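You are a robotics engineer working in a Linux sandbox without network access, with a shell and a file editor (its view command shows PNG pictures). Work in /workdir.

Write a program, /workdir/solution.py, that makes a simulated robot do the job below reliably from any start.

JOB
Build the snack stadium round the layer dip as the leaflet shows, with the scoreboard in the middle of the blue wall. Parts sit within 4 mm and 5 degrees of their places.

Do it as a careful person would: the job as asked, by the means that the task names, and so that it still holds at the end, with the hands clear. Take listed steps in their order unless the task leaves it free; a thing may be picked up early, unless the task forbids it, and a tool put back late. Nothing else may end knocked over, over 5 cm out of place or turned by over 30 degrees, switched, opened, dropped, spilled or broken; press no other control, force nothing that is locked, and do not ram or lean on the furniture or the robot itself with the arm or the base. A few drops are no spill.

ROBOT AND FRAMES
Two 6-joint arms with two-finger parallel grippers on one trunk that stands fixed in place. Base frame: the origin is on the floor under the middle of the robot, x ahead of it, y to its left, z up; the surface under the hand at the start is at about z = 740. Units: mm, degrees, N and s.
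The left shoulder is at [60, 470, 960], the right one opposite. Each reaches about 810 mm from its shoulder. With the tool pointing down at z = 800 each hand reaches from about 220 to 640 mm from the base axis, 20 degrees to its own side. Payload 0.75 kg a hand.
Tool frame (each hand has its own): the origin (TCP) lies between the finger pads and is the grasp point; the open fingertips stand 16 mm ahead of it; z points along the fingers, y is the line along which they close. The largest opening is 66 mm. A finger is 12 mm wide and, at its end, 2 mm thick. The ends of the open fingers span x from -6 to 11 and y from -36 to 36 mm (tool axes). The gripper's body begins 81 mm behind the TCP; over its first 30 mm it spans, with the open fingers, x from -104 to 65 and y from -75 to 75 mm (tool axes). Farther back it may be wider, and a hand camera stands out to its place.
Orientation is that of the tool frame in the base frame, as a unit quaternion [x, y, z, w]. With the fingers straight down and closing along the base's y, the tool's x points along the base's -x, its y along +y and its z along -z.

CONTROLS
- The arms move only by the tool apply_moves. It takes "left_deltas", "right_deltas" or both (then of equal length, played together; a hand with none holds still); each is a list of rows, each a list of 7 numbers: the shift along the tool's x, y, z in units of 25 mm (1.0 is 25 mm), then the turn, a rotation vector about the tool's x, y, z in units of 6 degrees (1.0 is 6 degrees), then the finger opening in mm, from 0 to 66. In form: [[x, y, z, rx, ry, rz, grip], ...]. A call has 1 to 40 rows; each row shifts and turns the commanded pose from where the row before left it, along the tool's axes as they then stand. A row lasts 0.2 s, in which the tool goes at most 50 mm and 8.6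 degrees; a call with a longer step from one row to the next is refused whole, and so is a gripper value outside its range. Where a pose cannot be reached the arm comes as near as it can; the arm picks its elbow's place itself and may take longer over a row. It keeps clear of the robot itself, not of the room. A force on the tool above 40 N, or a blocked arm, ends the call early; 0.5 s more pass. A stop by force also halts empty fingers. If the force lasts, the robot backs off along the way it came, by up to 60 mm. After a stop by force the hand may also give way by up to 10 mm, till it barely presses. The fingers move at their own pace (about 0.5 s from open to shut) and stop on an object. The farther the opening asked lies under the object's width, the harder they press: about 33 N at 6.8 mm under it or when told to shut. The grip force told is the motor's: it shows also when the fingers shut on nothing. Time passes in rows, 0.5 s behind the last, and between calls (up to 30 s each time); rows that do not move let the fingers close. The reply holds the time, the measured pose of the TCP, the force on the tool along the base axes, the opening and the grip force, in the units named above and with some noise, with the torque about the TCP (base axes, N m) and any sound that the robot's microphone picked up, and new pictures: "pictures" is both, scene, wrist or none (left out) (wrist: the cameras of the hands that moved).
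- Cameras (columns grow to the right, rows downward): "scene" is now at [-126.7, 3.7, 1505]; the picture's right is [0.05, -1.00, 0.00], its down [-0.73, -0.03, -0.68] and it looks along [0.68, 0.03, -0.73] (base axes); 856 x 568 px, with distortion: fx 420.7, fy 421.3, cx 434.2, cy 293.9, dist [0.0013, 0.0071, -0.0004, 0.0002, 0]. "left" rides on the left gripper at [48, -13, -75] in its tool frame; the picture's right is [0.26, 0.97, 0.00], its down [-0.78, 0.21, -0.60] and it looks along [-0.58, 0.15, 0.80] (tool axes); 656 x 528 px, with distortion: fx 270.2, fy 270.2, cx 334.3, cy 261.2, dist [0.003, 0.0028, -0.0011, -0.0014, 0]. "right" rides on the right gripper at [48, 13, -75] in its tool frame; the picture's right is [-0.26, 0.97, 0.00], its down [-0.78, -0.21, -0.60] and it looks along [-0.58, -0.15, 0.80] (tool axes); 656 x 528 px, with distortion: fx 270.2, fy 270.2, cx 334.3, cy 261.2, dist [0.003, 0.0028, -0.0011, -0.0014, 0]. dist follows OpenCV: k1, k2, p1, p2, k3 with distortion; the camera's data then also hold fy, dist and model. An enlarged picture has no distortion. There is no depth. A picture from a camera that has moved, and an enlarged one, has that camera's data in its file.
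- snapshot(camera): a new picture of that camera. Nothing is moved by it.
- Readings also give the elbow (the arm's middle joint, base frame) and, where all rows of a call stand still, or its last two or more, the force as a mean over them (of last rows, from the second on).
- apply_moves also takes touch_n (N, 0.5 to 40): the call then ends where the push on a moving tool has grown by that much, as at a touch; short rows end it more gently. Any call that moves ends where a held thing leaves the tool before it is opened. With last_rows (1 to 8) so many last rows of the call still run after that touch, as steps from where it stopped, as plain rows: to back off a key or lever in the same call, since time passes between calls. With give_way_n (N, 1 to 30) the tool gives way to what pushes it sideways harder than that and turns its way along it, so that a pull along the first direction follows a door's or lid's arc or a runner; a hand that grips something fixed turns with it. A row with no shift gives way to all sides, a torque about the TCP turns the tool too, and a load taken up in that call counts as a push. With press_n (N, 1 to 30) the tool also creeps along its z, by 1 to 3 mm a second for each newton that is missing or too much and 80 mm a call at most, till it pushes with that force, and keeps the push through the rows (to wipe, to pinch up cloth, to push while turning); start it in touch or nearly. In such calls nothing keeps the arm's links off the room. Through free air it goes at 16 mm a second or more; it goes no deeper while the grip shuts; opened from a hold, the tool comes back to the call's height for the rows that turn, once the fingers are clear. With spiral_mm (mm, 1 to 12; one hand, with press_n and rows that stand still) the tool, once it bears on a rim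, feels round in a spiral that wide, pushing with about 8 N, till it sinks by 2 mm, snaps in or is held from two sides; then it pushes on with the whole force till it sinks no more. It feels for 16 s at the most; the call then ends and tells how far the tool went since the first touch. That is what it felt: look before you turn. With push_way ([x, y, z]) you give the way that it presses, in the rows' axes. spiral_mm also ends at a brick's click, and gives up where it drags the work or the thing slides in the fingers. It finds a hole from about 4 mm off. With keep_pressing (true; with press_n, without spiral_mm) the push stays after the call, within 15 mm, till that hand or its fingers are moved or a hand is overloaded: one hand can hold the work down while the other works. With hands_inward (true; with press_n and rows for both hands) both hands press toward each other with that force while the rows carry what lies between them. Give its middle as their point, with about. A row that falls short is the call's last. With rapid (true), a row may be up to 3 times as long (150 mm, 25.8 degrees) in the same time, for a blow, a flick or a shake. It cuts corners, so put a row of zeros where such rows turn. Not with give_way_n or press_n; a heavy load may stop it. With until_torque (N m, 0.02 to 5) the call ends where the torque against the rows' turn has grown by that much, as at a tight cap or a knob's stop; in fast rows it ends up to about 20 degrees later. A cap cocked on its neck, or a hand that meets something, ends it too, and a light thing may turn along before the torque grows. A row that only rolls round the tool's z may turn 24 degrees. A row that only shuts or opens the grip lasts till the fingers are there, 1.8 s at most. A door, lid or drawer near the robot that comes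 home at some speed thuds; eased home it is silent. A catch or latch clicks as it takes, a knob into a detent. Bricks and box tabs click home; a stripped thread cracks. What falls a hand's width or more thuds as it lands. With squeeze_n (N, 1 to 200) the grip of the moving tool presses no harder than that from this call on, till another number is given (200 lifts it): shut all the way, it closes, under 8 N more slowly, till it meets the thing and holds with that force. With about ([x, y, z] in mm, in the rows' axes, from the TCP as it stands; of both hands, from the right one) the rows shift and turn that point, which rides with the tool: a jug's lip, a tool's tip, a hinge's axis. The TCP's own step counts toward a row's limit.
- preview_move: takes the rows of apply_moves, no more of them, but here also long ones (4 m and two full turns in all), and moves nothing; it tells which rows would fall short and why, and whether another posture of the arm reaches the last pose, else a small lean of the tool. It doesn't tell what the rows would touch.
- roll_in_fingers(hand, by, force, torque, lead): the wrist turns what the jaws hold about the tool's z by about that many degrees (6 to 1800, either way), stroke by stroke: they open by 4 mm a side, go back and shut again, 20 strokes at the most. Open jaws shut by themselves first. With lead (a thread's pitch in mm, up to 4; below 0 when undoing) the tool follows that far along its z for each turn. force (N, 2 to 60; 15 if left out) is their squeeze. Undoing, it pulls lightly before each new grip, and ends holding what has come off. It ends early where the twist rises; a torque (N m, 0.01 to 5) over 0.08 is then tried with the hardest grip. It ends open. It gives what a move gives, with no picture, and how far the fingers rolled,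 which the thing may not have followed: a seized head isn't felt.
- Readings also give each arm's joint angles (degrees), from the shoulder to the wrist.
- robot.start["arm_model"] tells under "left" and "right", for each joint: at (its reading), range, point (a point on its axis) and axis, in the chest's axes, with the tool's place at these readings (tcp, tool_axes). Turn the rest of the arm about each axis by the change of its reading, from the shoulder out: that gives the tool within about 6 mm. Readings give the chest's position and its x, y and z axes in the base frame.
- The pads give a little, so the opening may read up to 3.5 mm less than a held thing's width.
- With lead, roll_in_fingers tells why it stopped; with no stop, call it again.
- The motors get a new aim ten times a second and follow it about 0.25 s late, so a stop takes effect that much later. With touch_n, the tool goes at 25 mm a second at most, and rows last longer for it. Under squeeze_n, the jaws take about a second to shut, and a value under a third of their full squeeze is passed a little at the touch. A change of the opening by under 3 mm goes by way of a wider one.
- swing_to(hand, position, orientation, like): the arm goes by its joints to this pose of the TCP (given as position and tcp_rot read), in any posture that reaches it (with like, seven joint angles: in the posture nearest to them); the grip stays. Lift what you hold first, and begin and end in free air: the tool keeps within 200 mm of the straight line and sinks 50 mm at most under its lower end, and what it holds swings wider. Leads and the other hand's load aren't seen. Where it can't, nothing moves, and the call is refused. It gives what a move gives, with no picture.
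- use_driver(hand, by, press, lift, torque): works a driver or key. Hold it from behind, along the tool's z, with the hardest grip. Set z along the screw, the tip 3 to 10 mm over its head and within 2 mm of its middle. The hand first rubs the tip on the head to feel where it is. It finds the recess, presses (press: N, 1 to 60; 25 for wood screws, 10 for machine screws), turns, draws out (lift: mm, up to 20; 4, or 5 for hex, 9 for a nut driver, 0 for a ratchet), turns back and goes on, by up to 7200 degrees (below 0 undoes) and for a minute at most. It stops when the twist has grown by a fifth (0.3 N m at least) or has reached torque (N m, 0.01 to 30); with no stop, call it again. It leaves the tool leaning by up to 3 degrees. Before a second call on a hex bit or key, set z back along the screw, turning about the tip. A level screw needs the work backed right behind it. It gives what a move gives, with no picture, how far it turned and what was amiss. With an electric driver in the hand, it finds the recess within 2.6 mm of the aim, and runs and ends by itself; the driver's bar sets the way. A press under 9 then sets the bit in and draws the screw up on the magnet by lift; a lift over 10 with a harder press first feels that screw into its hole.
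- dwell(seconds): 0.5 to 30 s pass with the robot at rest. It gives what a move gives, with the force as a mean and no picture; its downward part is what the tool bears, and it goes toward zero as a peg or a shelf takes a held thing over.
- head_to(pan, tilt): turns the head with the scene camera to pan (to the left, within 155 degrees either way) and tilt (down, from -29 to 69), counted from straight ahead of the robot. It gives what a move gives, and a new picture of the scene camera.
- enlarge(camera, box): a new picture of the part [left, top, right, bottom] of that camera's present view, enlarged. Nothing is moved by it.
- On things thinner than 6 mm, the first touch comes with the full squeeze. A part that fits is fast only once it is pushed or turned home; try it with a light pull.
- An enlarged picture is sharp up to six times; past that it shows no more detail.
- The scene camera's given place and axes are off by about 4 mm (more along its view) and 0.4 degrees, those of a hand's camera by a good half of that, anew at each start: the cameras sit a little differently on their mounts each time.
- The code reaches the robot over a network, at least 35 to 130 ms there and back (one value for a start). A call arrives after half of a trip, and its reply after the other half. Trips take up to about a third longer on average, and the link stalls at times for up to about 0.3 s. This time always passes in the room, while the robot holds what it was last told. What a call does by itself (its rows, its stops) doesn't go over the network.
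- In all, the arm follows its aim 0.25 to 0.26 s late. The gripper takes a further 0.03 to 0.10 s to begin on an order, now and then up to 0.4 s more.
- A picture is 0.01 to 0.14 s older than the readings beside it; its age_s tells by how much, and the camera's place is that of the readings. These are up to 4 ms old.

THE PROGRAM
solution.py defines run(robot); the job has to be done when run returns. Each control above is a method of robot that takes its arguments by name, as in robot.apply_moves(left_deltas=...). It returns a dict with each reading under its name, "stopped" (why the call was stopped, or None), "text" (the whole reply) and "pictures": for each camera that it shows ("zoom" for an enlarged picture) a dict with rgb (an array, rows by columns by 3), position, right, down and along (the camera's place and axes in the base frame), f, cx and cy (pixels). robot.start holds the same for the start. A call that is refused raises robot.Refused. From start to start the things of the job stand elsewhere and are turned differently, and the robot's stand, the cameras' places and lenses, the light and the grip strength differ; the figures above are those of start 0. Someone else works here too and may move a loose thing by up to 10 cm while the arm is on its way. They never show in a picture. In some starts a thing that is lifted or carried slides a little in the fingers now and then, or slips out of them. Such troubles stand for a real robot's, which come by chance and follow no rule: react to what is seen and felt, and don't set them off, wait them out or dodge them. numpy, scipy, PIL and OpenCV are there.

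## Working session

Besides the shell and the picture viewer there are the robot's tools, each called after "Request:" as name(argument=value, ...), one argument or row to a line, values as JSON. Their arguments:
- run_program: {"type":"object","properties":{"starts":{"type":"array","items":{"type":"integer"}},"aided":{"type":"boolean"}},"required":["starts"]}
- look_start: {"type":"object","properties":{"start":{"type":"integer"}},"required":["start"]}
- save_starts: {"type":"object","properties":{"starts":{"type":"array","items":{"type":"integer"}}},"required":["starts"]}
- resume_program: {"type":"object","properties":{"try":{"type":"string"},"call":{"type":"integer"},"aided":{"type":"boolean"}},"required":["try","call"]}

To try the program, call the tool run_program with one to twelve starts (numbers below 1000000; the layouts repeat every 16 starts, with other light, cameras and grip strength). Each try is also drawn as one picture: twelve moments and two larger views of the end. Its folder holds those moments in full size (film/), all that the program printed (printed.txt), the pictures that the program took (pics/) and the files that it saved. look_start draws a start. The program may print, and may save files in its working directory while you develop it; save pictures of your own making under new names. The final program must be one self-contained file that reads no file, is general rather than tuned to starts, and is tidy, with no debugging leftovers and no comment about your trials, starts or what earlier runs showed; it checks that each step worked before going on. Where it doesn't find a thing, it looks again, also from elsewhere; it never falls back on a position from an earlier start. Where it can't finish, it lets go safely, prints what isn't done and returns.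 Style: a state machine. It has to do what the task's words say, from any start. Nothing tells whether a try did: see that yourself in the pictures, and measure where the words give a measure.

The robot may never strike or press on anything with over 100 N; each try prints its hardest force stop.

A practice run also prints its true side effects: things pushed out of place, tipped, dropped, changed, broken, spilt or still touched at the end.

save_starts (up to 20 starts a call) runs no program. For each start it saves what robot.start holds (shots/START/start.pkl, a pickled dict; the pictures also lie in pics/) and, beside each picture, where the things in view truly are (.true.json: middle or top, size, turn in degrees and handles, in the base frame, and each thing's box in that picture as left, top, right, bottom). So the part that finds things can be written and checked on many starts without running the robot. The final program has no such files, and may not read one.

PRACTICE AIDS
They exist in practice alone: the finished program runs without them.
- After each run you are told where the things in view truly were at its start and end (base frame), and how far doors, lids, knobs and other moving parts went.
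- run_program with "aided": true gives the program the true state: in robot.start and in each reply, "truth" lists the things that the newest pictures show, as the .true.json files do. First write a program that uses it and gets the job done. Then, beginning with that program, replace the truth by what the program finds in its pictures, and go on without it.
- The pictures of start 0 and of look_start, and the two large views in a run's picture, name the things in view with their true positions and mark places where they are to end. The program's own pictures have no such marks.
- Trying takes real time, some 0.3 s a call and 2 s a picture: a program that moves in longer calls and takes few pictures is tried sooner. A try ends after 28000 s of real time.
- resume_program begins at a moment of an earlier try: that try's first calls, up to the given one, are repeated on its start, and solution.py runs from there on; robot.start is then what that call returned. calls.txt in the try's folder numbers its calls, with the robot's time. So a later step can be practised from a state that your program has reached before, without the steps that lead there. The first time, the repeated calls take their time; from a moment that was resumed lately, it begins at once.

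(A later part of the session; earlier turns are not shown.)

```bash
cd /workdir; cat src/p6*.py src/p7_*.py
```

```text
# ---------------------------------------------------------------------------
# What is believed about the things on the table, and how looks correct it
# ---------------------------------------------------------------------------

HAND_DOUBT = spread(1.0, 0.2)
STANDING_DOUBT = spread((3, 3, 0.4), (0.3, 0.3, 3))
PANORAMA_FOCAL = 1150.0
GONE, SURE, FOUND, CLEAR = 0.35, 0.5, 0.58, 0.8
ENOUGH = 25
FREE_RISE = 35.0
BRINK_COVER = np.array([(-2.5, -2.5, 0), (2.5, 2.5, 0)])


class Part:
    """A thing with its pose on the table, on another part or in a hand; no pose while it is lost."""

    def __init__(self, kind):
        self.kind, self.shape, self.name = kind, kind.shape, kind.name
        self.place = self.on = None
        self.grasp = self.anchor = None
        self.rise = FREE_RISE
        self.bad_takes, self.bad_puts = [], []
        self.shifts = 0

    def holding(self, arm, grasp):
        """The cost of taking this part by a grasp, which grows when ones like it have failed."""
        return grasp.holding + 3 * sum(move.resembles(arm, grasp) for move in self.bad_takes)

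    def guiding(self, arm, grasp):
        return grasp.guiding + 6 * sum(move.resembles(arm, grasp) for move in self.bad_puts)

    @property
    def world(self):
        return self.place if self.on is None else self.on.world @ self.place

    def move_to(self, on):
        world, self.on = self.world, on
        self.place = world if on is None else inverse(on.world) @ world

    def take(self, arm, grasp, place):
        """Note a new hold; looks start from its anchor, so that their errors do not add up."""
        self.on, self.grasp = arm, grasp
        self.place = self.anchor = grasp.allowed(place)

    def hold_doubt(self):
        """How the part may have shifted between the pads, and turned about them."""
        doubt = spread((1.2, 0.4, 1.2), (1.0, 2.2, 1.0))
        if self.grasp.spin:
            doubt = np.column_stack([doubt, np.r_[0, 0, 0, self.place[:3, 2] * self.grasp.spin * DEG]])
        doubt[:3] += np.cross(doubt[3:].T, self.place[:3, 3]).T
        return doubt

    @property
    def corners(self):
        return carry(self.world, self.shape.corners)

    @property
    def sole(self):
        """The lowest corners, in the part's own frame."""
        return corners_of(self.shape.solid[0])[::2] * (1, 1, 0)


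def solids_of(parts):
    return [(part.shape.solid, part.world) for part in parts]


@dataclass
class Seen:
    """The share of a part's edges in view that the pictures bear out, and their number."""
    share: float
    count: int


def stitched(tiles):
    """One picture from enlarged tiles of the same view."""
    spans = np.array([[(np.array(corner) - (tile["cx"], tile["cy"])) * PANORAMA_FOCAL / tile["f"]
                       for corner in ((0, 0), np.shape(tile["rgb"])[1::-1])] for tile in tiles])
    low = spans[:, 0].min(0)
    size = tuple(int(v) for v in spans[:, 1].max(0) - low)
    rgb = np.zeros((size[1], size[0], 3), np.uint8)
    for tile, (corner, _) in zip(tiles, spans):
        scale = PANORAMA_FOCAL / tile["f"]
        warp = np.column_stack([np.eye(2) * scale, corner - low + (scale - 1) / 2])
        cv2.warpAffine(np.asarray(tile["rgb"]), warp, size, rgb, cv2.INTER_CUBIC, cv2.BORDER_TRANSPARENT)
    return dict(tiles[0], rgb=rgb, f=PANORAMA_FOCAL, fy=PANORAMA_FOCAL, cx=-low[0], cy=-low[1])


class World:
    def __init__(self, robot):
        self.robot = robot
        self.arms = [Arm(robot, "left"), Arm(robot, "right")]
        self.kinds = make_kinds()
        self.seats = make_seats(self.kinds)
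        self.parts = [Part(kind) for kind in self.kinds.values() for _ in range(kind.count)]
        self.base, _, self.holder = self.parts[:3]
        self.overview = self.table_view = None
        self.sights = []

    @property
    def known(self):
        return [part for part in self.parts if part.place is not None]

    @property
    def lost(self):
        return [part for part in self.parts if part.place is None]

    def free(self, kind):
        """The known parts of a kind that are not in their seats."""
        return [part for part in self.known if part.kind is kind and all(seat.part is not part for seat in self.seats)]

    def other(self, arm):
        return self.arms[arm is self.arms[0]]

    def cargo(self, arm):
        return next((part for part in self.parts if part.on is arm), None)

    def riders(self, carrier):
        """The parts that stand in or on another."""
        low, high = carrier.shape.bounds
        return [part for part in self.known if part is not carrier and part.on not in self.arms
                and inside(np.array([[low, high + 80 * Z]]), carry(inverse(carrier.world), part.world[None, :3, 3]))[0]]

    def things(self, without=()):
        return solids_of(part for part in self.known if part not in without)

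    def room(self):
        """The table, the wall behind it, the robot's stand, and what lies beyond the table's free stretch."""
        x, y = (TABLE_AREA.mean(0) if self.base.place is None else self.base.place[:2, 3])
        blocks = [box(2000, 2000, (0, TABLE)), box(300, 2000, (0, 2000), (x + 690, 0)), box(300, 2000, (0, 848), (-117, 0))]
        for arm in self.arms:
            blocks += [box(110, 110, (0, 1010), arm.linkage.shoulder[:2]),
                       box(2000, 300, (0, TABLE + 260), (0, y + 1050 * arm.side))]
        return [(np.array(blocks), np.eye(4))]

    def obstacles(self, without=()):
        return self.room() + self.things(without)

    @property
    def headroom(self):
        """The height above which a hand passes over all parts."""
        tops = [part.corners[:, 2].max() for part in self.known if part.kind.loose and part.on not in self.arms]
        return max([TABLE + 110, *tops]) + 22

    # Pictures

    def aim_head(self):
        self.overview = Picture(self.robot.head_to(pan=0, tilt=50)["pictures"]["scene"])

    def enlarged(self, low, high, camera="scene"):
        return self.robot.enlarge(camera=camera, box=np.rint([*low, *high]).astype(int).tolist())["pictures"]["zoom"]

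    def from_head(self, data):
        picture = Picture(data, self.overview.white)
        picture.camera = Frame(self.overview.camera.world)
        picture.hide([piece for arm in self.arms for piece in arm.pieces()], picture.focal[0] / 500)
        return picture

    def scene_picture(self, points):
        """The head camera's picture, enlarged round some points."""
        return self.from_head(self.enlarged(*self.overview.box_round(points, 6)))

    def panorama(self):
        """The whole table, sharply, from the head camera."""
        room = np.column_stack([TABLE_AREA, (TABLE, TABLE)])
        pixels = self.overview.pixels(np.vstack([corners_of(room), (room[1, 0], 0, TABLE + 280)]))
        low, high = np.maximum(pixels.min(0), 0), np.minimum(pixels.max(0), self.overview.size)
        size = np.ceil(self.overview.size * self.overview.focal[0] / PANORAMA_FOCAL)
        counts = np.ceil((high - low) / (size - 6)).astype(int)
        corners = itertools.product(*(np.linspace(a, b, n) for a, b, n in zip(low, high - size, counts)))
        self.table_view = self.from_head(stitched([self.enlarged(corner, corner + size) for corner in corners]))
        return self.table_view

    def bare(self, spots, radius):
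        """Whether the last panorama showed the bare table round each spot."""
        ring = carry(upright(z=TABLE), turn_about(2, np.arange(12) * np.pi / 6) @ X * radius)
        pixels = self.table_view.pixels(spots[:, None] + np.vstack([ring, (ring + TABLE * Z) / 2]))
        return (likeness(self.table_view.sample(pixels), np.array(COLOURS["cream"])) > 0.5).all(1)

    def from_hand(self, arm, data):
        picture = Picture(data, arm.white)
        arm.note_camera(picture.told)
        picture.camera, picture.arm = Frame(arm.world @ arm.eye), arm
        picture.covers = [(finger_boxes(arm.width), arm.world)]
        picture.hide(arm.finger_pieces(), picture.focal[0] / 90, np.max)
        picture.hide(self.other(arm).pieces(), picture.focal[0] / 50)
        return picture

    def hand_picture(self, arm):
        return self.from_hand(arm, self.robot.snapshot(camera=arm.hand)["pictures"][arm.hand])

    def close_up(self, picture, points):
        """A hand's picture again, enlarged round some points."""
        return self.from_hand(picture.arm, self.enlarged(*picture.box_round(points, 2.5), picture.arm.hand))

    # Correcting and finding

    def look(self, pictures, doubts, anchors=(), rounds=3):
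        """Correct the parts and hands that are in doubt; the anchors are trusted."""
        frames = {None: None}

        def frame_of(thing):
            if thing not in frames:
                place, on = (thing.world, None) if thing in self.arms else (thing.place, thing.on)
                frames[thing] = Frame(place, doubts.get(thing), frame_of(on))
            return frames[thing]

        for picture in pictures:
            if picture.arm is not None:
                picture.camera = Frame(picture.arm.eye, None, frame_of(picture.arm))
        shown = [part for part in dict.fromkeys([*doubts, *anchors]) if part not in self.arms]
        filled = [(seat.part.shape.solid + BRINK_COVER, seat.part.world) for seat in self.seats if seat.part]
        self.sights = [Sight(picture, part.shape, frame_of(part), filled if part is self.base else ())
                       for part in shown for picture in pictures]
        fit(self.sights, [(part.shape, frame_of(part)) for part in self.known], rounds=rounds)
        for thing in doubts:
            if thing in self.arms:
                thing.stand = frame_of(thing).world @ inverse(thing.world) @ thing.stand
            else:
                thing.place = frame_of(thing).local
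        result = {}
        for part in shown:
            own = [sight for sight in self.sights if sight.frame is frames[part]]
            count = sum(sight.count for sight in own)
            result[part] = Seen(sum(sight.agreement * sight.count for sight in own) / max(count, 1), count)
        return result

    def confirm(self, pictures, doubts):
        """Look, with growing doubt, till the pictures bear out the parts; the first of them has to be in view."""
        wanted, last, best, unclear = next(iter(doubts)), self.beliefs(doubts), None, []
        held = [part for part in self.parts if part in doubts and part.on in self.arms]
        for scale in (1, 2.5, 6):
            self.believe({part: part.anchor for part in held})
            seen = self.look(pictures, {thing: doubt * (scale if thing in unclear else scale ** 0.3)
                                        for thing, doubt in doubts.items()})
            shares = {part: outcome.share * (outcome.count >= ENOUGH) for part, outcome in seen.items()
                      if outcome.count >= ENOUGH or part is wanted}
            if best is None or sum(shares.get(part, 0) - share for part, share in best[0].items()) > 0.03 + 0.015 * scale:
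                best = shares, self.beliefs(doubts), self.sights
            self.believe(last)
            unclear = [part for part, share in best[0].items() if share < (CLEAR if part.kind.loose else FOUND)]
            if not unclear:
                break
        shares, outcome, self.sights = best
        worst = min(shares, key=shares.get)
        if shares[worst] < SURE:
            raise Setback(f"the {worst.name} does not show where it should be")
        self.believe(outcome)
        for part in held:
            if max(gap_between(inverse(part.anchor), inverse(part.grasp.allowed(part.place)))) > 2.5:
                part.anchor = part.grasp.allowed(part.place)

    def beliefs(self, things):
        return {thing: thing.stand if thing in self.arms else thing.place for thing in things}

    def believe(self, beliefs):
        for thing, value in beliefs.items():
            setattr(thing, "stand" if thing in self.arms else "place", value)

    def recheck(self, picture, parts):
        """Correct the standing parts that a picture shows well, and return those that it shows to be gone."""
        gone = []
        for part in parts:
            place = part.place
            seen = self.look([picture], {part: STANDING_DOUBT})[part]
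            if seen.share < FOUND or seen.count < 2 * ENOUGH:
                part.place = place
            if seen.share < GONE and seen.count >= 2 * ENOUGH:
                gone.append(part)
        return gone

    def merit(self, picture, part, doubt):
        """Fit a part from where it is supposed to be, and rate the outcome."""
        seen = self.look([picture], {part: doubt})[part]
        whole = Sight(picture, part.shape, Frame(part.world))
        whole.lay_out([])
        in_view = min(1.0, (2 * seen.count / max(whole.count, 40)) ** 0.5)
        return seen.share * in_view * (0.6 + 0.4 * badge_shown(picture, part.shape, part.world))

    def overlaps(self, part):
        others = self.things([part, *(other for other in self.known if other.on is part)])
        return bool(others) and Solids(others).gap(part.shape.solid, part.world)[0] < -3

    def choose(self, picture, part, guesses, doubt):
        """Give a part the best of some guessed poses, or none if the picture bears none out."""
        rated = [(FOUND, None)]
        for part.place in guesses:
            if not self.overlaps(part):
                merit = self.merit(picture, part, doubt)
                rated += [] if self.overlaps(part) else [(merit, part.place)]
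        _, part.place = max(rated, key=lambda entry: entry[0])

    def find_base(self, finder):
        guesses = finder.guesses(self.base.shape, np.eye(4), 180, 4)
        self.choose(finder.picture, self.base, guesses, spread((4, 4, 3), (0.4, 0.4, 3)))
        if self.base.place is not None:
            self.base.place = upright(*self.base.place[:2, 3], TABLE, wrapped(yaw_of(self.base.place) + 90, 180) - 90)

    def level_head(self, picture):
        """Correct the head camera's pose so that the base lies flat on the table."""
        picture.camera = Frame(picture.told, spread(4, 0.4))
        self.look([picture], {self.base: spread((10, 10, 0), (0, 0, 1))}, rounds=4)
        picture.camera = self.overview.camera = Frame(picture.camera.world)

    def locate_camera(self, arm):
        """A view for calibrating an arm, if its camera shows the base well."""
        picture = self.hand_picture(arm)
        picture.camera = Frame(arm.world @ arm.eye, spread(7, 2.5))
        sight = Sight(picture, self.base.shape, Frame(self.base.world), most=400)
        fit([sight], [(part.shape, Frame(part.world)) for part in self.known if part is not self.base], rounds=4)
        return [(arm.q.copy(), picture.camera.local, picture.camera.covariance)] if sight.agreement > 0.75 else []

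    def sits(self, part, seat):
        """Whether a part is as near to its place as the leaflet asks."""
        error = inverse(self.base.world @ seat.place) @ part.world
        turn = wrapped(yaw_of(error), part.kind.period)
        return np.linalg.norm(error[:3, 3]) < 3.5 and max(abs(turn), lean_of(error)) < 4.5

    def forget(self, part):
        part.on = part.place = None
        for seat in self.seats:
            if seat.part is part:
                seat.part = None

    def find_lost(self, finder):
        """Search for the lost parts; a second pass also tries the places that their neighbours suggest."""
        wanted = self.lost
        guesses = {kind: finder.guesses(kind.shape, upright(z=kind.foot), kind.period, 4 + 2 * kind.count)
                   for kind in dict.fromkeys(part.kind for part in wanted)}
        for part in wanted:
            self.choose(finder.picture, part, guesses[part.kind], STANDING_DOUBT)
        for part in wanted:
            if part.kind.beside or part.place is None:
                hints = [other.world @ offset for other in self.known for word, offset in part.kind.beside
                         if word in other.name and other is not part and other.on is None]
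                self.choose(finder.picture, part, hints + guesses[part.kind], STANDING_DOUBT)


# ---------------------------------------------------------------------------
# Travel: clear paths through free air
# ---------------------------------------------------------------------------

TRAVEL_GAP = 14.0


class Pilot:
    """Takes an arm, and what it holds, up over all parts and down to a pose."""

    def __init__(self, world, arm):
        self.arm, self.cargo, self.headroom = arm, world.cargo(arm), world.headroom
        self.bodies = [(hand_boxes(max(arm.grip, arm.width), arm.side), np.eye(4))]
        if self.cargo:
            self.bodies.append((self.cargo.shape.solid, self.cargo.place))
        self.things = Solids(world.things([self.cargo]) + world.other(arm).solids())
        self.room = Solids(world.room())

    def lowest(self, tool):
        return min(lowest(boxes, tool @ place) for boxes, place in self.bodies)

    def levelled(self, tool):
        if not (self.cargo and self.cargo.kind.level):
            return tool
        up = (tool @ self.cargo.place)[:3, 2]
        return nudged(tool, np.r_[0, 0, 0, unit(np.cross(up, Z)) * np.arccos(np.clip(up[2], -1, 1))])

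    def climb(self, tool):
        """Joint angles from a pose up to the headroom, drawn in on the way as far as there is room."""
        arm, rise = self.arm, max(0.0, self.headroom - self.lowest(tool))
        heights = np.linspace(0, rise, int(np.ceil(rise / 15)) + 1)
        paths = [np.array([arm.reach(arm.eased(shifted(tool, Z * h), slope * h)) for h in heights]) for slope in (0.6, 0.3, 0)]
        return max(paths, key=lambda path: min(self.gap(path[len(path) > 1:]), 3))

    def cruise(self, tools):
        """Joint angles from pose to pose, kept level and above the headroom."""
        corners = np.array([self.arm.angles_for(tool) for tool in tools])
        if not np.isfinite(corners).all():
            return corners
        path = [corners[0]]
        for a, b in zip(corners, corners[1:]):
            for q in np.linspace(a, b, int(np.abs(b - a).max() / (3 * DEG)) + 2)[1:]:
                tool = self.levelled(self.arm.pose_at(q))
                rise = max(0.0, self.headroom - self.lowest(tool))
                plain = rise < 0.1 and not (self.cargo and self.cargo.kind.level)
                path.append(q if plain else self.arm.angles_for(self.arm.eased(shifted(tool, Z * rise))))

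    def gap(self, path):
        """The least gap along a path; minus infinity if the arm cannot follow it."""
        if not np.isfinite(path).all() or np.abs(np.diff(path, axis=0)).max(initial=0) > 30 * DEG:
            return -np.inf
        tools = np.array([self.arm.pose_at(q) for q in path])
        boxes, places = zip(*(self.arm.link_solids(q)[0] for q in path))
        return min(self.things.gap(boxes[0], np.array(places)).min(),
                   *(solids.gap(boxes, tools @ place).min() for solids in (self.things, self.room) for boxes, place in self.bodies))

    def detours(self, tool):
        return [[], [self.arm.eased(shifted(tool, Z * 90))], [self.arm.eased(shifted(tool, -80 * tool[:3, 2]))]]

    def way_down(self, tool):
        path = self.climb(tool)[::-1]
        if self.gap(path) < 0:
            raise Setback(f"the way down is not clear for the {self.arm.hand} arm")
        return path

    def way_up(self):
        """From where the arm is; by the shoulder alone if it is too far stretched to rise straight."""
        arm, path = self.arm, self.climb(self.arm.world)
        if np.isfinite(path).all():
            return path
        return np.array([arm.nodded(arm.q, arm.world[:3, 3], 15.0 * step) for step in range(len(path))])

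    def path_to(self, tool):
        rising, sinking = self.way_up(), self.way_down(tool)
        up, down = self.arm.pose_at(rising[-1]), self.arm.pose_at(sinking[0])
        hub = self.arm.eased(self.levelled(pose((400, 380 * self.arm.side, 1080), tool_turn(-20 * self.arm.side, 25))))
        wanted = min(TRAVEL_GAP, self.gap(rising[-1:]) - 1, self.gap(sinking[:1]) - 1)
        best_gap, best = -np.inf, None
        for middle, first, last in itertools.product(([], [hub]), self.detours(up), self.detours(down)):
            path = self.cruise([up, *first, *middle, *last, down])
            gap = self.gap(path)
            if gap > best_gap:
                best_gap, best = gap, path
            if gap >= wanted:
                break
        if best_gap < min(4.0, wanted):
            raise Setback(f"no clear path for the {self.arm.hand} arm")
        return [*rising[1:], *best[1:], *sinking]

    def rise(self):
        self.arm.swing(self.way_up(), 0.3)

    def over(self, tool):
        return self.arm.pose_at(self.way_down(tool)[0])

    def sink(self, tool):
        self.arm.swing(self.way_down(tool), 0.3)

    def go(self, tool):
        self.arm.swing(self.path_to(tool), 0.7 if self.cargo else 1.0)
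```

```bash
cd /workdir; cat src/p7b*.py src/p7c*.py src/p7d*.py
```

```text
# ---------------------------------------------------------------------------
# Planning: which hand takes a part, by which grasp, and where the other takes it over
# ---------------------------------------------------------------------------

LEAST_GAP = 1.5
PLAYS = (8.0, 5.0, 3.0, 2.0)
WAY_OUT = np.array([0.0, 12, 26, 45, 70])
LIFT = 12.0
HANDOVER_COST = 10.0
GOOD_ENOUGH = 0.7
HANDOVER_SPOTS = np.array([(x, y, 0.0) for x in (350, 430) for y in (-90, 0, 90)])
LEVEL_TURNS = turn_about(2, np.arange(0, 360, 10) * DEG)
ANY_TURNS = np.array([turn_about(2, yaw * DEG) @ turn_about(1, lean * DEG) @ turn_about(2, spin)
                      for lean, count in ((0, 1), (25, 6), (50, 8), (75, 12), (100, 12), (125, 8))
                      for spin in np.arange(count) * 2 * np.pi / count for yaw in range(0, 360, 20)])


def closeness(gap):
    """The cost of passing things at this gap."""
    return np.where(gap < LEAST_GAP, np.inf, (np.maximum(8 - gap, 0) / 3) ** 2)


@dataclass
class Move:
    """A hand takes or leaves a part at a pose, with this opening, coming or going along this way."""
    cost: float = np.inf
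    arm: Arm = None
    grasp: Grasp = None
    place: np.ndarray = None
    opening: float = WIDEST
    way: np.ndarray = None

    @property
    def tool(self):
        return self.place @ self.grasp.tool

    def backed(self, distance):
        return shifted(self.tool, self.way * distance)

    def resembles(self, arm, grasp):
        return arm is self.arm and max(gap_between(grasp.tool, self.grasp.tool)) < 12

    @property
    def swept(self):
        return [(hand_boxes(self.opening, self.arm.side), self.backed(distance)) for distance in WAY_OUT]


def cheapest(moves):
    return min(moves, key=lambda move: move.cost, default=Move())


def rate_moves(arm, shape, grasps, place, obstacles, rise):
    """For each grasp, the best move at a pose of the part, which also has to rise from there."""
    moves = [Move() for _ in grasps]
    tools = place @ np.array([grasp.tool for grasp in grasps])
    effort = np.maximum(arm.strain(tools), arm.strain(shifted_each(tools, Z * rise)))
    effort[lowest(body_boxes(arm.side), tools) < TABLE + 25] = np.inf
    others, everything = Solids(obstacles), Solids([*obstacles, (shape.solid, place)])
    widths = [(grasp.width, (grasp.squared or grasp).width) for grasp in grasps]
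    for width, last in set(widths):
        live = np.flatnonzero(np.isfinite(effort) & [pair == (width, last) for pair in widths])
        shut = hand_boxes(last, arm.side)
        live = live[others.gap(shut, tools[live]) >= LEAST_GAP]
        rising = least_gap(others, shut, tools[live], Z, np.linspace(0, rise, 4))
        for play, ways in itertools.product(PLAYS, (np.tile(Z, (len(live), 1)), -tools[live, :3, 2])):
            opening = min(width + 2 * play, WIDEST)
            gaps = np.minimum(rising, least_gap(everything, hand_boxes(opening, arm.side), tools[live], ways, WAY_OUT))
            costs = closeness(gaps) + np.maximum(effort[live], arm.strain(shifted_each(tools[live], ways * 45)))
            for index, cost, way in zip(live, costs, ways):
                if cost < moves[index].cost:
                    moves[index] = Move(cost, arm, grasps[index], place, opening, way)
    return moves


def shifted_each(tools, shifts):
    result = tools.copy()
    result[:, :3, 3] += shifts
    return result


def least_gap(solids, boxes, tools, ways, distances):
    return np.min([solids.gap(boxes, shifted_each(tools, ways * distance)) for distance in distances], axis=0)


class Planner:
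    """The cheapest ways into one seat, for a part or for any of its kind."""

    def __init__(self, world, seat, obstacles, part=None):
        self.world, self.seat, self.kind, self.obstacles = world, seat, seat.kind, obstacles
        self.part = part or Part(self.kind)
        self.puts = {arm: self.rate_puts(arm, self.kind.grasps) for arm in world.arms}
        self.holding = {arm: np.array([self.part.holding(arm, grasp) for grasp in self.kind.grasps]) for arm in world.arms}
        self.finish = {arm: np.array([move.cost for move in self.puts[arm]]) for arm in world.arms}

    def rate_puts(self, arm, grasps):
        goal = self.seat.goal(self.world.base)
        options = [rate_moves(arm, self.kind.shape, grasps, goal @ upright(yaw=yaw), self.obstacles, self.seat.depth + LIFT)
                   for yaw in range(0, 360, self.kind.period)]
        return [replace(move, cost=move.cost + self.part.guiding(arm, grasp))
                for grasp, move in zip(grasps, map(cheapest, zip(*options)))]

    def least_costs(self, arm, passes):
        """For each grasp, a lower bound on the cost from holding the part to having it seated."""
        onward = HANDOVER_COST + self.least_costs(self.world.other(arm), passes - 1).min() if passes else np.inf
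        return self.holding[arm] + np.minimum(self.finish[arm], onward)

    def take(self, passes, limit=np.inf):
        """The best way to pick the part up, with the cost of all that follows."""
        part, options = self.part, []
        for arm in self.world.arms:
            moves = rate_moves(arm, part.shape, self.kind.grasps, part.world, self.obstacles, part.rise)
            options += [(move.cost + bound, move, put)
                        for move, bound, put in zip(moves, self.least_costs(arm, passes), self.puts[arm]) if move.arm]
        best = Move()
        for bound, move, put in sorted(options, key=lambda option: option[0])[:80]:
            limit = min(limit, best.cost - GOOD_ENOUGH)
            if bound >= limit:
                break
            spent = move.cost + part.holding(move.arm, move.grasp)
            rest = self.onward(move.arm, move.grasp, put, passes, limit - spent)
            best = cheapest([best, replace(move, cost=spent + rest.cost)])
        return best

    def onward(self, giver, held, put, passes, limit=np.inf):
        """From a hold: to put the part in its seat, or the other hand's move to take it over."""
        if not passes:
            return put
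        best, taker = put, self.world.other(giver)
        bounds = HANDOVER_COST + self.least_costs(taker, passes - 1)
        live = np.flatnonzero(bounds < min(best.cost, limit))
        crowding = self.crowding(giver, held, taker, [self.kind.grasps[index] for index in live])
        for bound, index, crowded in sorted(zip(bounds[live] + crowding, live, crowding))[:30 // passes ** 2]:
            if bound >= min(best.cost, limit):
                break
            move = self.meeting(giver, held, taker, self.kind.grasps[index])
            spent = HANDOVER_COST + crowded + move.cost + self.holding[taker][index]
            if spent < min(best.cost, limit):
                rest = self.onward(taker, move.grasp, self.puts[taker][index], passes - 1, min(best.cost, limit) - spent)
                best = cheapest([best, replace(move, cost=spent + rest.cost)])
        return best

    def crowding(self, giver, held, taker, grasps):
        """The cost of both hands being on the part, while one comes and the other goes."""
        if not grasps:
            return np.zeros(0)
        tools = np.array([grasp.tool for grasp in grasps])
        staying = Solids([(hand_boxes(held.width, giver.side), held.tool)])
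        coming = least_gap(staying, hand_boxes(max(grasp.width for grasp in grasps) + 2 * PLAYS[0], taker.side),
                           tools, -tools[:, :3, 2], WAY_OUT)
        going = Solids([(hand_boxes(held.width + 2 * PLAYS[0], giver.side), held.tool @ pose(-Z * way)) for way in WAY_OUT])
        return closeness(np.minimum(coming, going.gap(hand_boxes(min(grasp.width for grasp in grasps), taker.side), tools)) - 2)

    def meeting(self, giver, held, taker, grasp):
        """The best pose of the part in the air between the two hands."""
        turns = LEVEL_TURNS if self.kind.level else ANY_TURNS
        turns = turns[(turns @ (grasp.tool - held.tool)[:3, 2])[:, 1] * giver.side > 0.6]
        places = np.tile(np.eye(4), (len(turns), len(HANDOVER_SPOTS), 1, 1))
        places[..., :3, :3] = turns[:, None]
        places[..., :3, 3] = HANDOVER_SPOTS - (turns @ (held.tool + grasp.tool)[:3, 3] / 2)[:, None]
        places = places.reshape(-1, 4, 4)
        if not len(places):
            return Move()
        hand = hand_boxes(WIDEST)
        places[:, 2, 3] += self.world.headroom + 3 - np.min(
            [lowest(hand, places @ held.tool), lowest(hand, places @ grasp.tool), lowest(self.kind.shape.solid, places)], axis=0)
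        costs = giver.strain(places @ held.tool) + (1 - places[:, 2, 2]) + np.maximum(
            taker.strain(places @ grasp.tool), taker.strain(places @ grasp.tool @ pose(-Z * WAY_OUT[-1])))
        costs += np.maximum(giver.strain(places @ held.tool @ pose(-Z * WAY_OUT[-1])) - 1, 0)
        place = places[np.argmin(costs)]
        return Move(costs.min(), taker, grasp, place, min(grasp.width + 2 * PLAYS[0], WIDEST), -(place @ grasp.tool)[:3, 2])


# ---------------------------------------------------------------------------
# Errands: what to do next, so that every part and every seat is within reach
# ---------------------------------------------------------------------------

EASY = 5.0
PULLS = (24.0, 43.0)
SPARE_SPOTS = np.array([(x, y, 0.0) for x in range(250, 581, 15) for y in range(-500, 651, 25)])


@dataclass
class Errand:
    """A part to be taken by a move, and then seated, dragged to an end pose, or else put aside."""
    part: Part
    move: Move
    seat: Seat = None
    planner: Planner = None
    passes: int = 0
    end: np.ndarray = None
    turn: np.ndarray = None
    held: Grasp = None
    hold: np.ndarray = None
    routes: int = 0
    misses: int = 0
    lesson: float = 0.0
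    offset: tuple = (0.0, 0.0)


def dragged(part, point, pull):
    """Where a flat part ends when it is pulled over the table by one of its points."""
    lever = carry(part.world, point) * (1, 1, 0) - part.world[:3, 3] * (1, 1, 0)
    size = 0.27 * np.linalg.norm(np.ptp(part.shape.bounds, axis=0)[:2])
    turn = np.cross(lever, pull) / (size ** 2 + lever @ lever)
    return nudged(part.world, np.r_[pull - np.cross(turn, lever), turn])


class Foreman:
    def __init__(self, world):
        self.world = world
        self.reserved = []
        self.base_plan = None
        self.prepared = False

    def next_errand(self, seat):
        """An errand on the way to filling a seat, or None if there is no way."""
        errand = None if self.prepared else self.base_errand() or self.stranded_errand()
        self.prepared = errand is None
        if errand:
            return errand
        world, planners = self.world, self.planners(seat)
        if seat.kind.pinches:
            errand = self.delivery(planners, 0, 2 * EASY)
            for part in sorted(world.free(seat.kind), key=lambda part: (part.shifts, abs(part.world[1, 3] - world.base.world[1, 3]))):
                errand = errand or self.fetching(part)
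        return errand or self.delivery(planners, 1) or self.delivery(planners, 2) or self.unblocking(seat)

    def planners(self, seat, away=()):
        return [Planner(self.world, seat, self.world.obstacles([part, *away]), part) for part in self.world.free(seat.kind)]

    def unblocking(self, seat):
        """Put aside a small part that stands in the way of a delivery."""
        small = [part for part in self.small_parts if part.kind is not seat.kind]
        ideal = small and self.delivery(self.planners(seat, small), 2)
        if not ideal:
            return None
        self.reserved += ideal.move.swept
        return self.fetching(min(small, key=lambda part: Solids(ideal.move.swept).gap(part.shape.solid, part.world)[0]))

    def delivery(self, planners, passes, limit=np.inf):
        """The cheapest errand that takes one of some parts to the seat, with so many handovers at most."""
        best = None
        for planner in planners:
            move = planner.take(passes, limit)
            if move.cost < limit:
                best, limit = Errand(planner.part, move, planner.seat, planner, passes), move.cost
        return best

    def foreseen(self, seat):
        """What will stand about when a seat's turn comes, less the free parts of its own kind."""
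        world = self.world
        earlier = world.seats[:world.seats.index(seat)]
        used = [part for part in world.known if any(part.kind is other.kind for other in (*earlier, seat))]
        return world.obstacles(used) + [(other.kind.shape.solid, other.goal(world.base)) for other in earlier]

    def last_seat(self, kind):
        return [seat for seat in self.world.seats if seat.kind is kind][-1]

    @property
    def small_parts(self):
        return [part for part in self.world.known if part.kind.pinches and part.on is None]

    # Bringing the far seats within reach

    def awkwardness(self, place, limit=np.inf):
        """How hard the far seats would be to fill if the base stood at this place."""
        world, total = self.world, 0.0
        for seat in reversed([seat for seat in world.seats if seat.place[1, 3] > 0]):
            built = [(other.kind.shape.solid, place @ other.place) for other in world.seats[:world.seats.index(seat)]]
            moved = replace(seat, place=inverse(world.base.world) @ place @ seat.place)
            planner = Planner(world, moved, world.room() + built + [(world.base.shape.solid, place)])
            total += np.clip(min(planner.least_costs(arm, 0).min() for arm in world.arms) - EASY, 0, 100)
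            if total >= limit:
                break
        return total

    def plan_base(self):
        """The grasps and the end pose for drawing the base nearer, if that is worth while."""
        world, base = self.world, self.world.base
        others = Solids(world.things([base, *self.small_parts]))
        best, plan = self.awkwardness(base.world) - EASY, ()
        for pull, x in itertools.product(PULLS, (0, 60, -60)):
            grasps = [grasp for grasp in base.kind.grasps if grasp.tool[0, 3] == x]
            end = dragged(base, grasps[0].tool[:3, 3], -pull * X)
            if best > 0 and others.gap(base.shape.solid, end)[0] > 4:
                cost = self.awkwardness(end, best)
                if cost < best:
                    best, plan = cost - 1, (grasps, end)
        return plan

    def base_errand(self):
        if self.base_plan is None:
            self.base_plan = self.plan_base()
        return self.handling(self.world.base, *self.base_plan) if self.base_plan and not self.world.base.shifts else None

    # Bringing the far parts within reach

    def stranded_errand(self):
        """Fetch a part that the growing stadium would cut off."""
        for part in sorted(self.small_parts, key=lambda part: part.place[0, 3]):
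            seat = self.last_seat(part.kind)
            later = self.grip(part, part.kind.grasps, self.foreseen(seat))
            errand = later.cost > EASY and self.fetching(part)
            if errand:
                return errand
        return None

    def fetching(self, part, depth=0):
        """Put a small part aside, after drawing the holder back if it is in the hand's way."""
        world, holder = self.world, self.world.holder
        if part not in self.small_parts or part.shifts > 1 or depth > 2:
            return None
        grasps = part.kind.grasps + part.kind.pinches
        best, end = self.grip(part, grasps, world.obstacles(self.small_parts)).cost, None
        if holder.place is not None and not holder.shifts:
            group = [holder, *world.riders(holder)]
            for pull in PULLS:
                shift = -pull * holder.world[:3, 0] * np.sign(holder.world[0, 0])
                moved = [(other.shape.solid, shifted(other.world, shift)) for other in group]
                cost = self.grip(part, grasps, world.obstacles(self.small_parts + group) + moved).cost if best > EASY else best
                if cost < best - 3:
                    best, end = cost, shifted(holder.world, shift)
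        return end is not None and self.handling(holder, holder.kind.grasps, end, depth) or self.handling(part, grasps, None, depth)

    def grip(self, part, grasps, obstacles, end=None):
        """The best move to take a part, or to drag it to an end pose and leave it there."""
        moves = []
        for arm in self.world.arms:
            taking = rate_moves(arm, part.shape, grasps, part.world, obstacles, part.rise * (end is None))
            leaving = taking if end is None else rate_moves(arm, part.shape, grasps, end, obstacles, 0)
            moves += [replace(move, cost=max(move.cost, last.cost) + part.holding(arm, move.grasp))
                      for move, last in zip(taking, leaving) if move.arm]
        return cheapest(moves)

    def handling(self, part, grasps, end=None, depth=0):
        """The errand to drag a part or put it aside, or one that first clears the way for that."""
        world = self.world
        small = [other for other in self.small_parts if other is not part]
        ideal, actual = (self.grip(part, grasps, world.obstacles([part, *away]), end) for away in (small, []))
        if not ideal.arm:
            return None
        places = [part.world] if end is None else [part.world, end]
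        swept = [solid for place in places for solid in replace(ideal, place=place).swept]
        run_over = [] if end is None else [other for other in small if Solids(solids_of([other])).gap(part.shape.solid, end)[0] < 8]
        if not run_over and actual.cost <= ideal.cost + 2:
            return Errand(part, actual, end=end)
        self.reserved += swept + [(part.shape.solid, places[-1])]
        nearest = min(run_over or small, key=lambda other: Solids(swept).gap(other.shape.solid, other.world)[0])
        return self.fetching(nearest, depth + 1) or (Errand(part, actual, end=end) if actual.arm and not run_over else None)

    def spare_move(self, part, arm, held):
        """Where a hand can leave a part on the table so that it is easy to take on to its seat."""
        world = self.world
        seat = next(seat for seat in world.seats if seat.part is None)
        seat, detour = (seat, 3 * EASY) if seat.kind is part.kind else (self.last_seat(part.kind), 3 * EASY / part.kind.count)
        radius = np.abs(part.shape.bounds[:, :2]).max()
        spots = SPARE_SPOTS[world.bare(SPARE_SPOTS, 0.5 * radius + 12)]
        places = shifted(upright(z=TABLE), spots)[:, None] @ np.array([upright(yaw=yaw) for yaw in range(0, 360, 15)])
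        gaps = Solids(world.things([part]) + self.reserved).gap(part.shape.solid, places)
        room = Solids(world.obstacles([part])).gap(hand_boxes(held.width + 2 * PLAYS[1], arm.side), places @ held.tool)
        crowding = (closeness((gaps - 8) / 2) + closeness(room)).reshape(places.shape[:2])
        planner = Planner(world, seat, self.foreseen(seat))
        bounds = {taker: planner.holding[taker] + np.minimum(planner.finish[taker], detour) for taker in world.arms}
        wanted = {taker: np.argsort(bounds[taker])[:24] for taker in world.arms}
        bounds = {taker: bounds[taker][wanted[taker]] for taker in world.arms}
        costs = crowding + arm.strain(places @ held.tool) + np.min(
            [taker.strain(places @ part.kind.grasps[index].tool) + bound
             for taker in world.arms for index, bound in zip(wanted[taker], bounds[taker])], axis=0).clip(max=50)
        options = [(row, column) for row in range(len(spots)) for column in np.argsort(costs[row])[:4]]
        best = Move()
        for option in sorted(options, key=costs.__getitem__)[:200]:
            if costs[option] >= best.cost - GOOD_ENOUGH:
                break
            place = places[option]
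            move = rate_moves(arm, part.shape, [held], place, world.obstacles([part]), LIFT)[0]
            if move.arm:
                obstacles = planner.obstacles + solids_of([other for other in world.free(part.kind) if other is not part])
                again = min(taking.cost + bound for taker in world.arms for taking, bound in zip(rate_moves(
                    taker, part.shape, [part.kind.grasps[index] for index in wanted[taker]], place, obstacles, part.rise), bounds[taker]))
                best = cheapest([best, replace(move, cost=move.cost + crowding[option] + min(again, 50))])
        return best


# ---------------------------------------------------------------------------
# Aiming a held part at its socket
# ---------------------------------------------------------------------------

TRIMMING_JOINTS = [list(joints) for count in (1, 2, 3) for joints in itertools.combinations((0, 2, 3, 4, 5), count)]
DICE = np.random.default_rng(0).normal(size=(300, 6))


class Aiming:
    """Where a part's foot would cross the rim if the shoulder alone let it down, in parts of the socket's play."""

    def __init__(self, part, seat, aim):
        arm, foot, small = part.on, part.sole, 1e-3

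        def placed(q):
            return inverse(aim) @ arm.pose_at(q) @ part.place

        q, nod = arm.q, np.eye(6)[SHOULDER] * small
        q = q + nod * (seat.rim - placed(q)[2, 3]) / (placed(q + nod) - placed(q))[2, 3]
        offsets = carry(placed(q), foot) - foot
        slopes = np.array([carry(placed(q + step), foot) - foot - offsets for step in np.eye(6) * small]) / small
        arc = slopes[SHOULDER] / slopes[SHOULDER, :, 2:]
        crossing = (offsets - arc * (offsets[:, 2:] - seat.rim))[:, :2]
        self.misses = (crossing / seat.play).ravel()
        self.slopes = ((slopes - arc * slopes[..., 2:])[..., :2] / seat.play).reshape(6, -1)
        self.miss = np.abs(self.misses).max()
        self.far = np.abs(crossing).max() > 3.5 or lean_of(placed(q)) > 1.3

    def correction(self):
        """The change of a few joints that is most likely to line the part up, given how they scatter."""
        options = []
        for joints in TRIMMING_JOINTS:
            slopes, change = self.slopes[joints], np.zeros(6)
            change[joints] = np.linalg.solve(slopes @ slopes.T + np.eye(len(joints)) * (0.5 / DEG) ** 2, -slopes @ self.misses)
            outcomes = self.misses + (change + DICE * SCATTER * np.where(change, 1, 0.6)) @ self.slopes
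            options.append((np.mean(1 / (1 + (np.abs(outcomes).max(1) / 0.6) ** 6)), change))
        return max(options, key=lambda option: option[0])[1]
```

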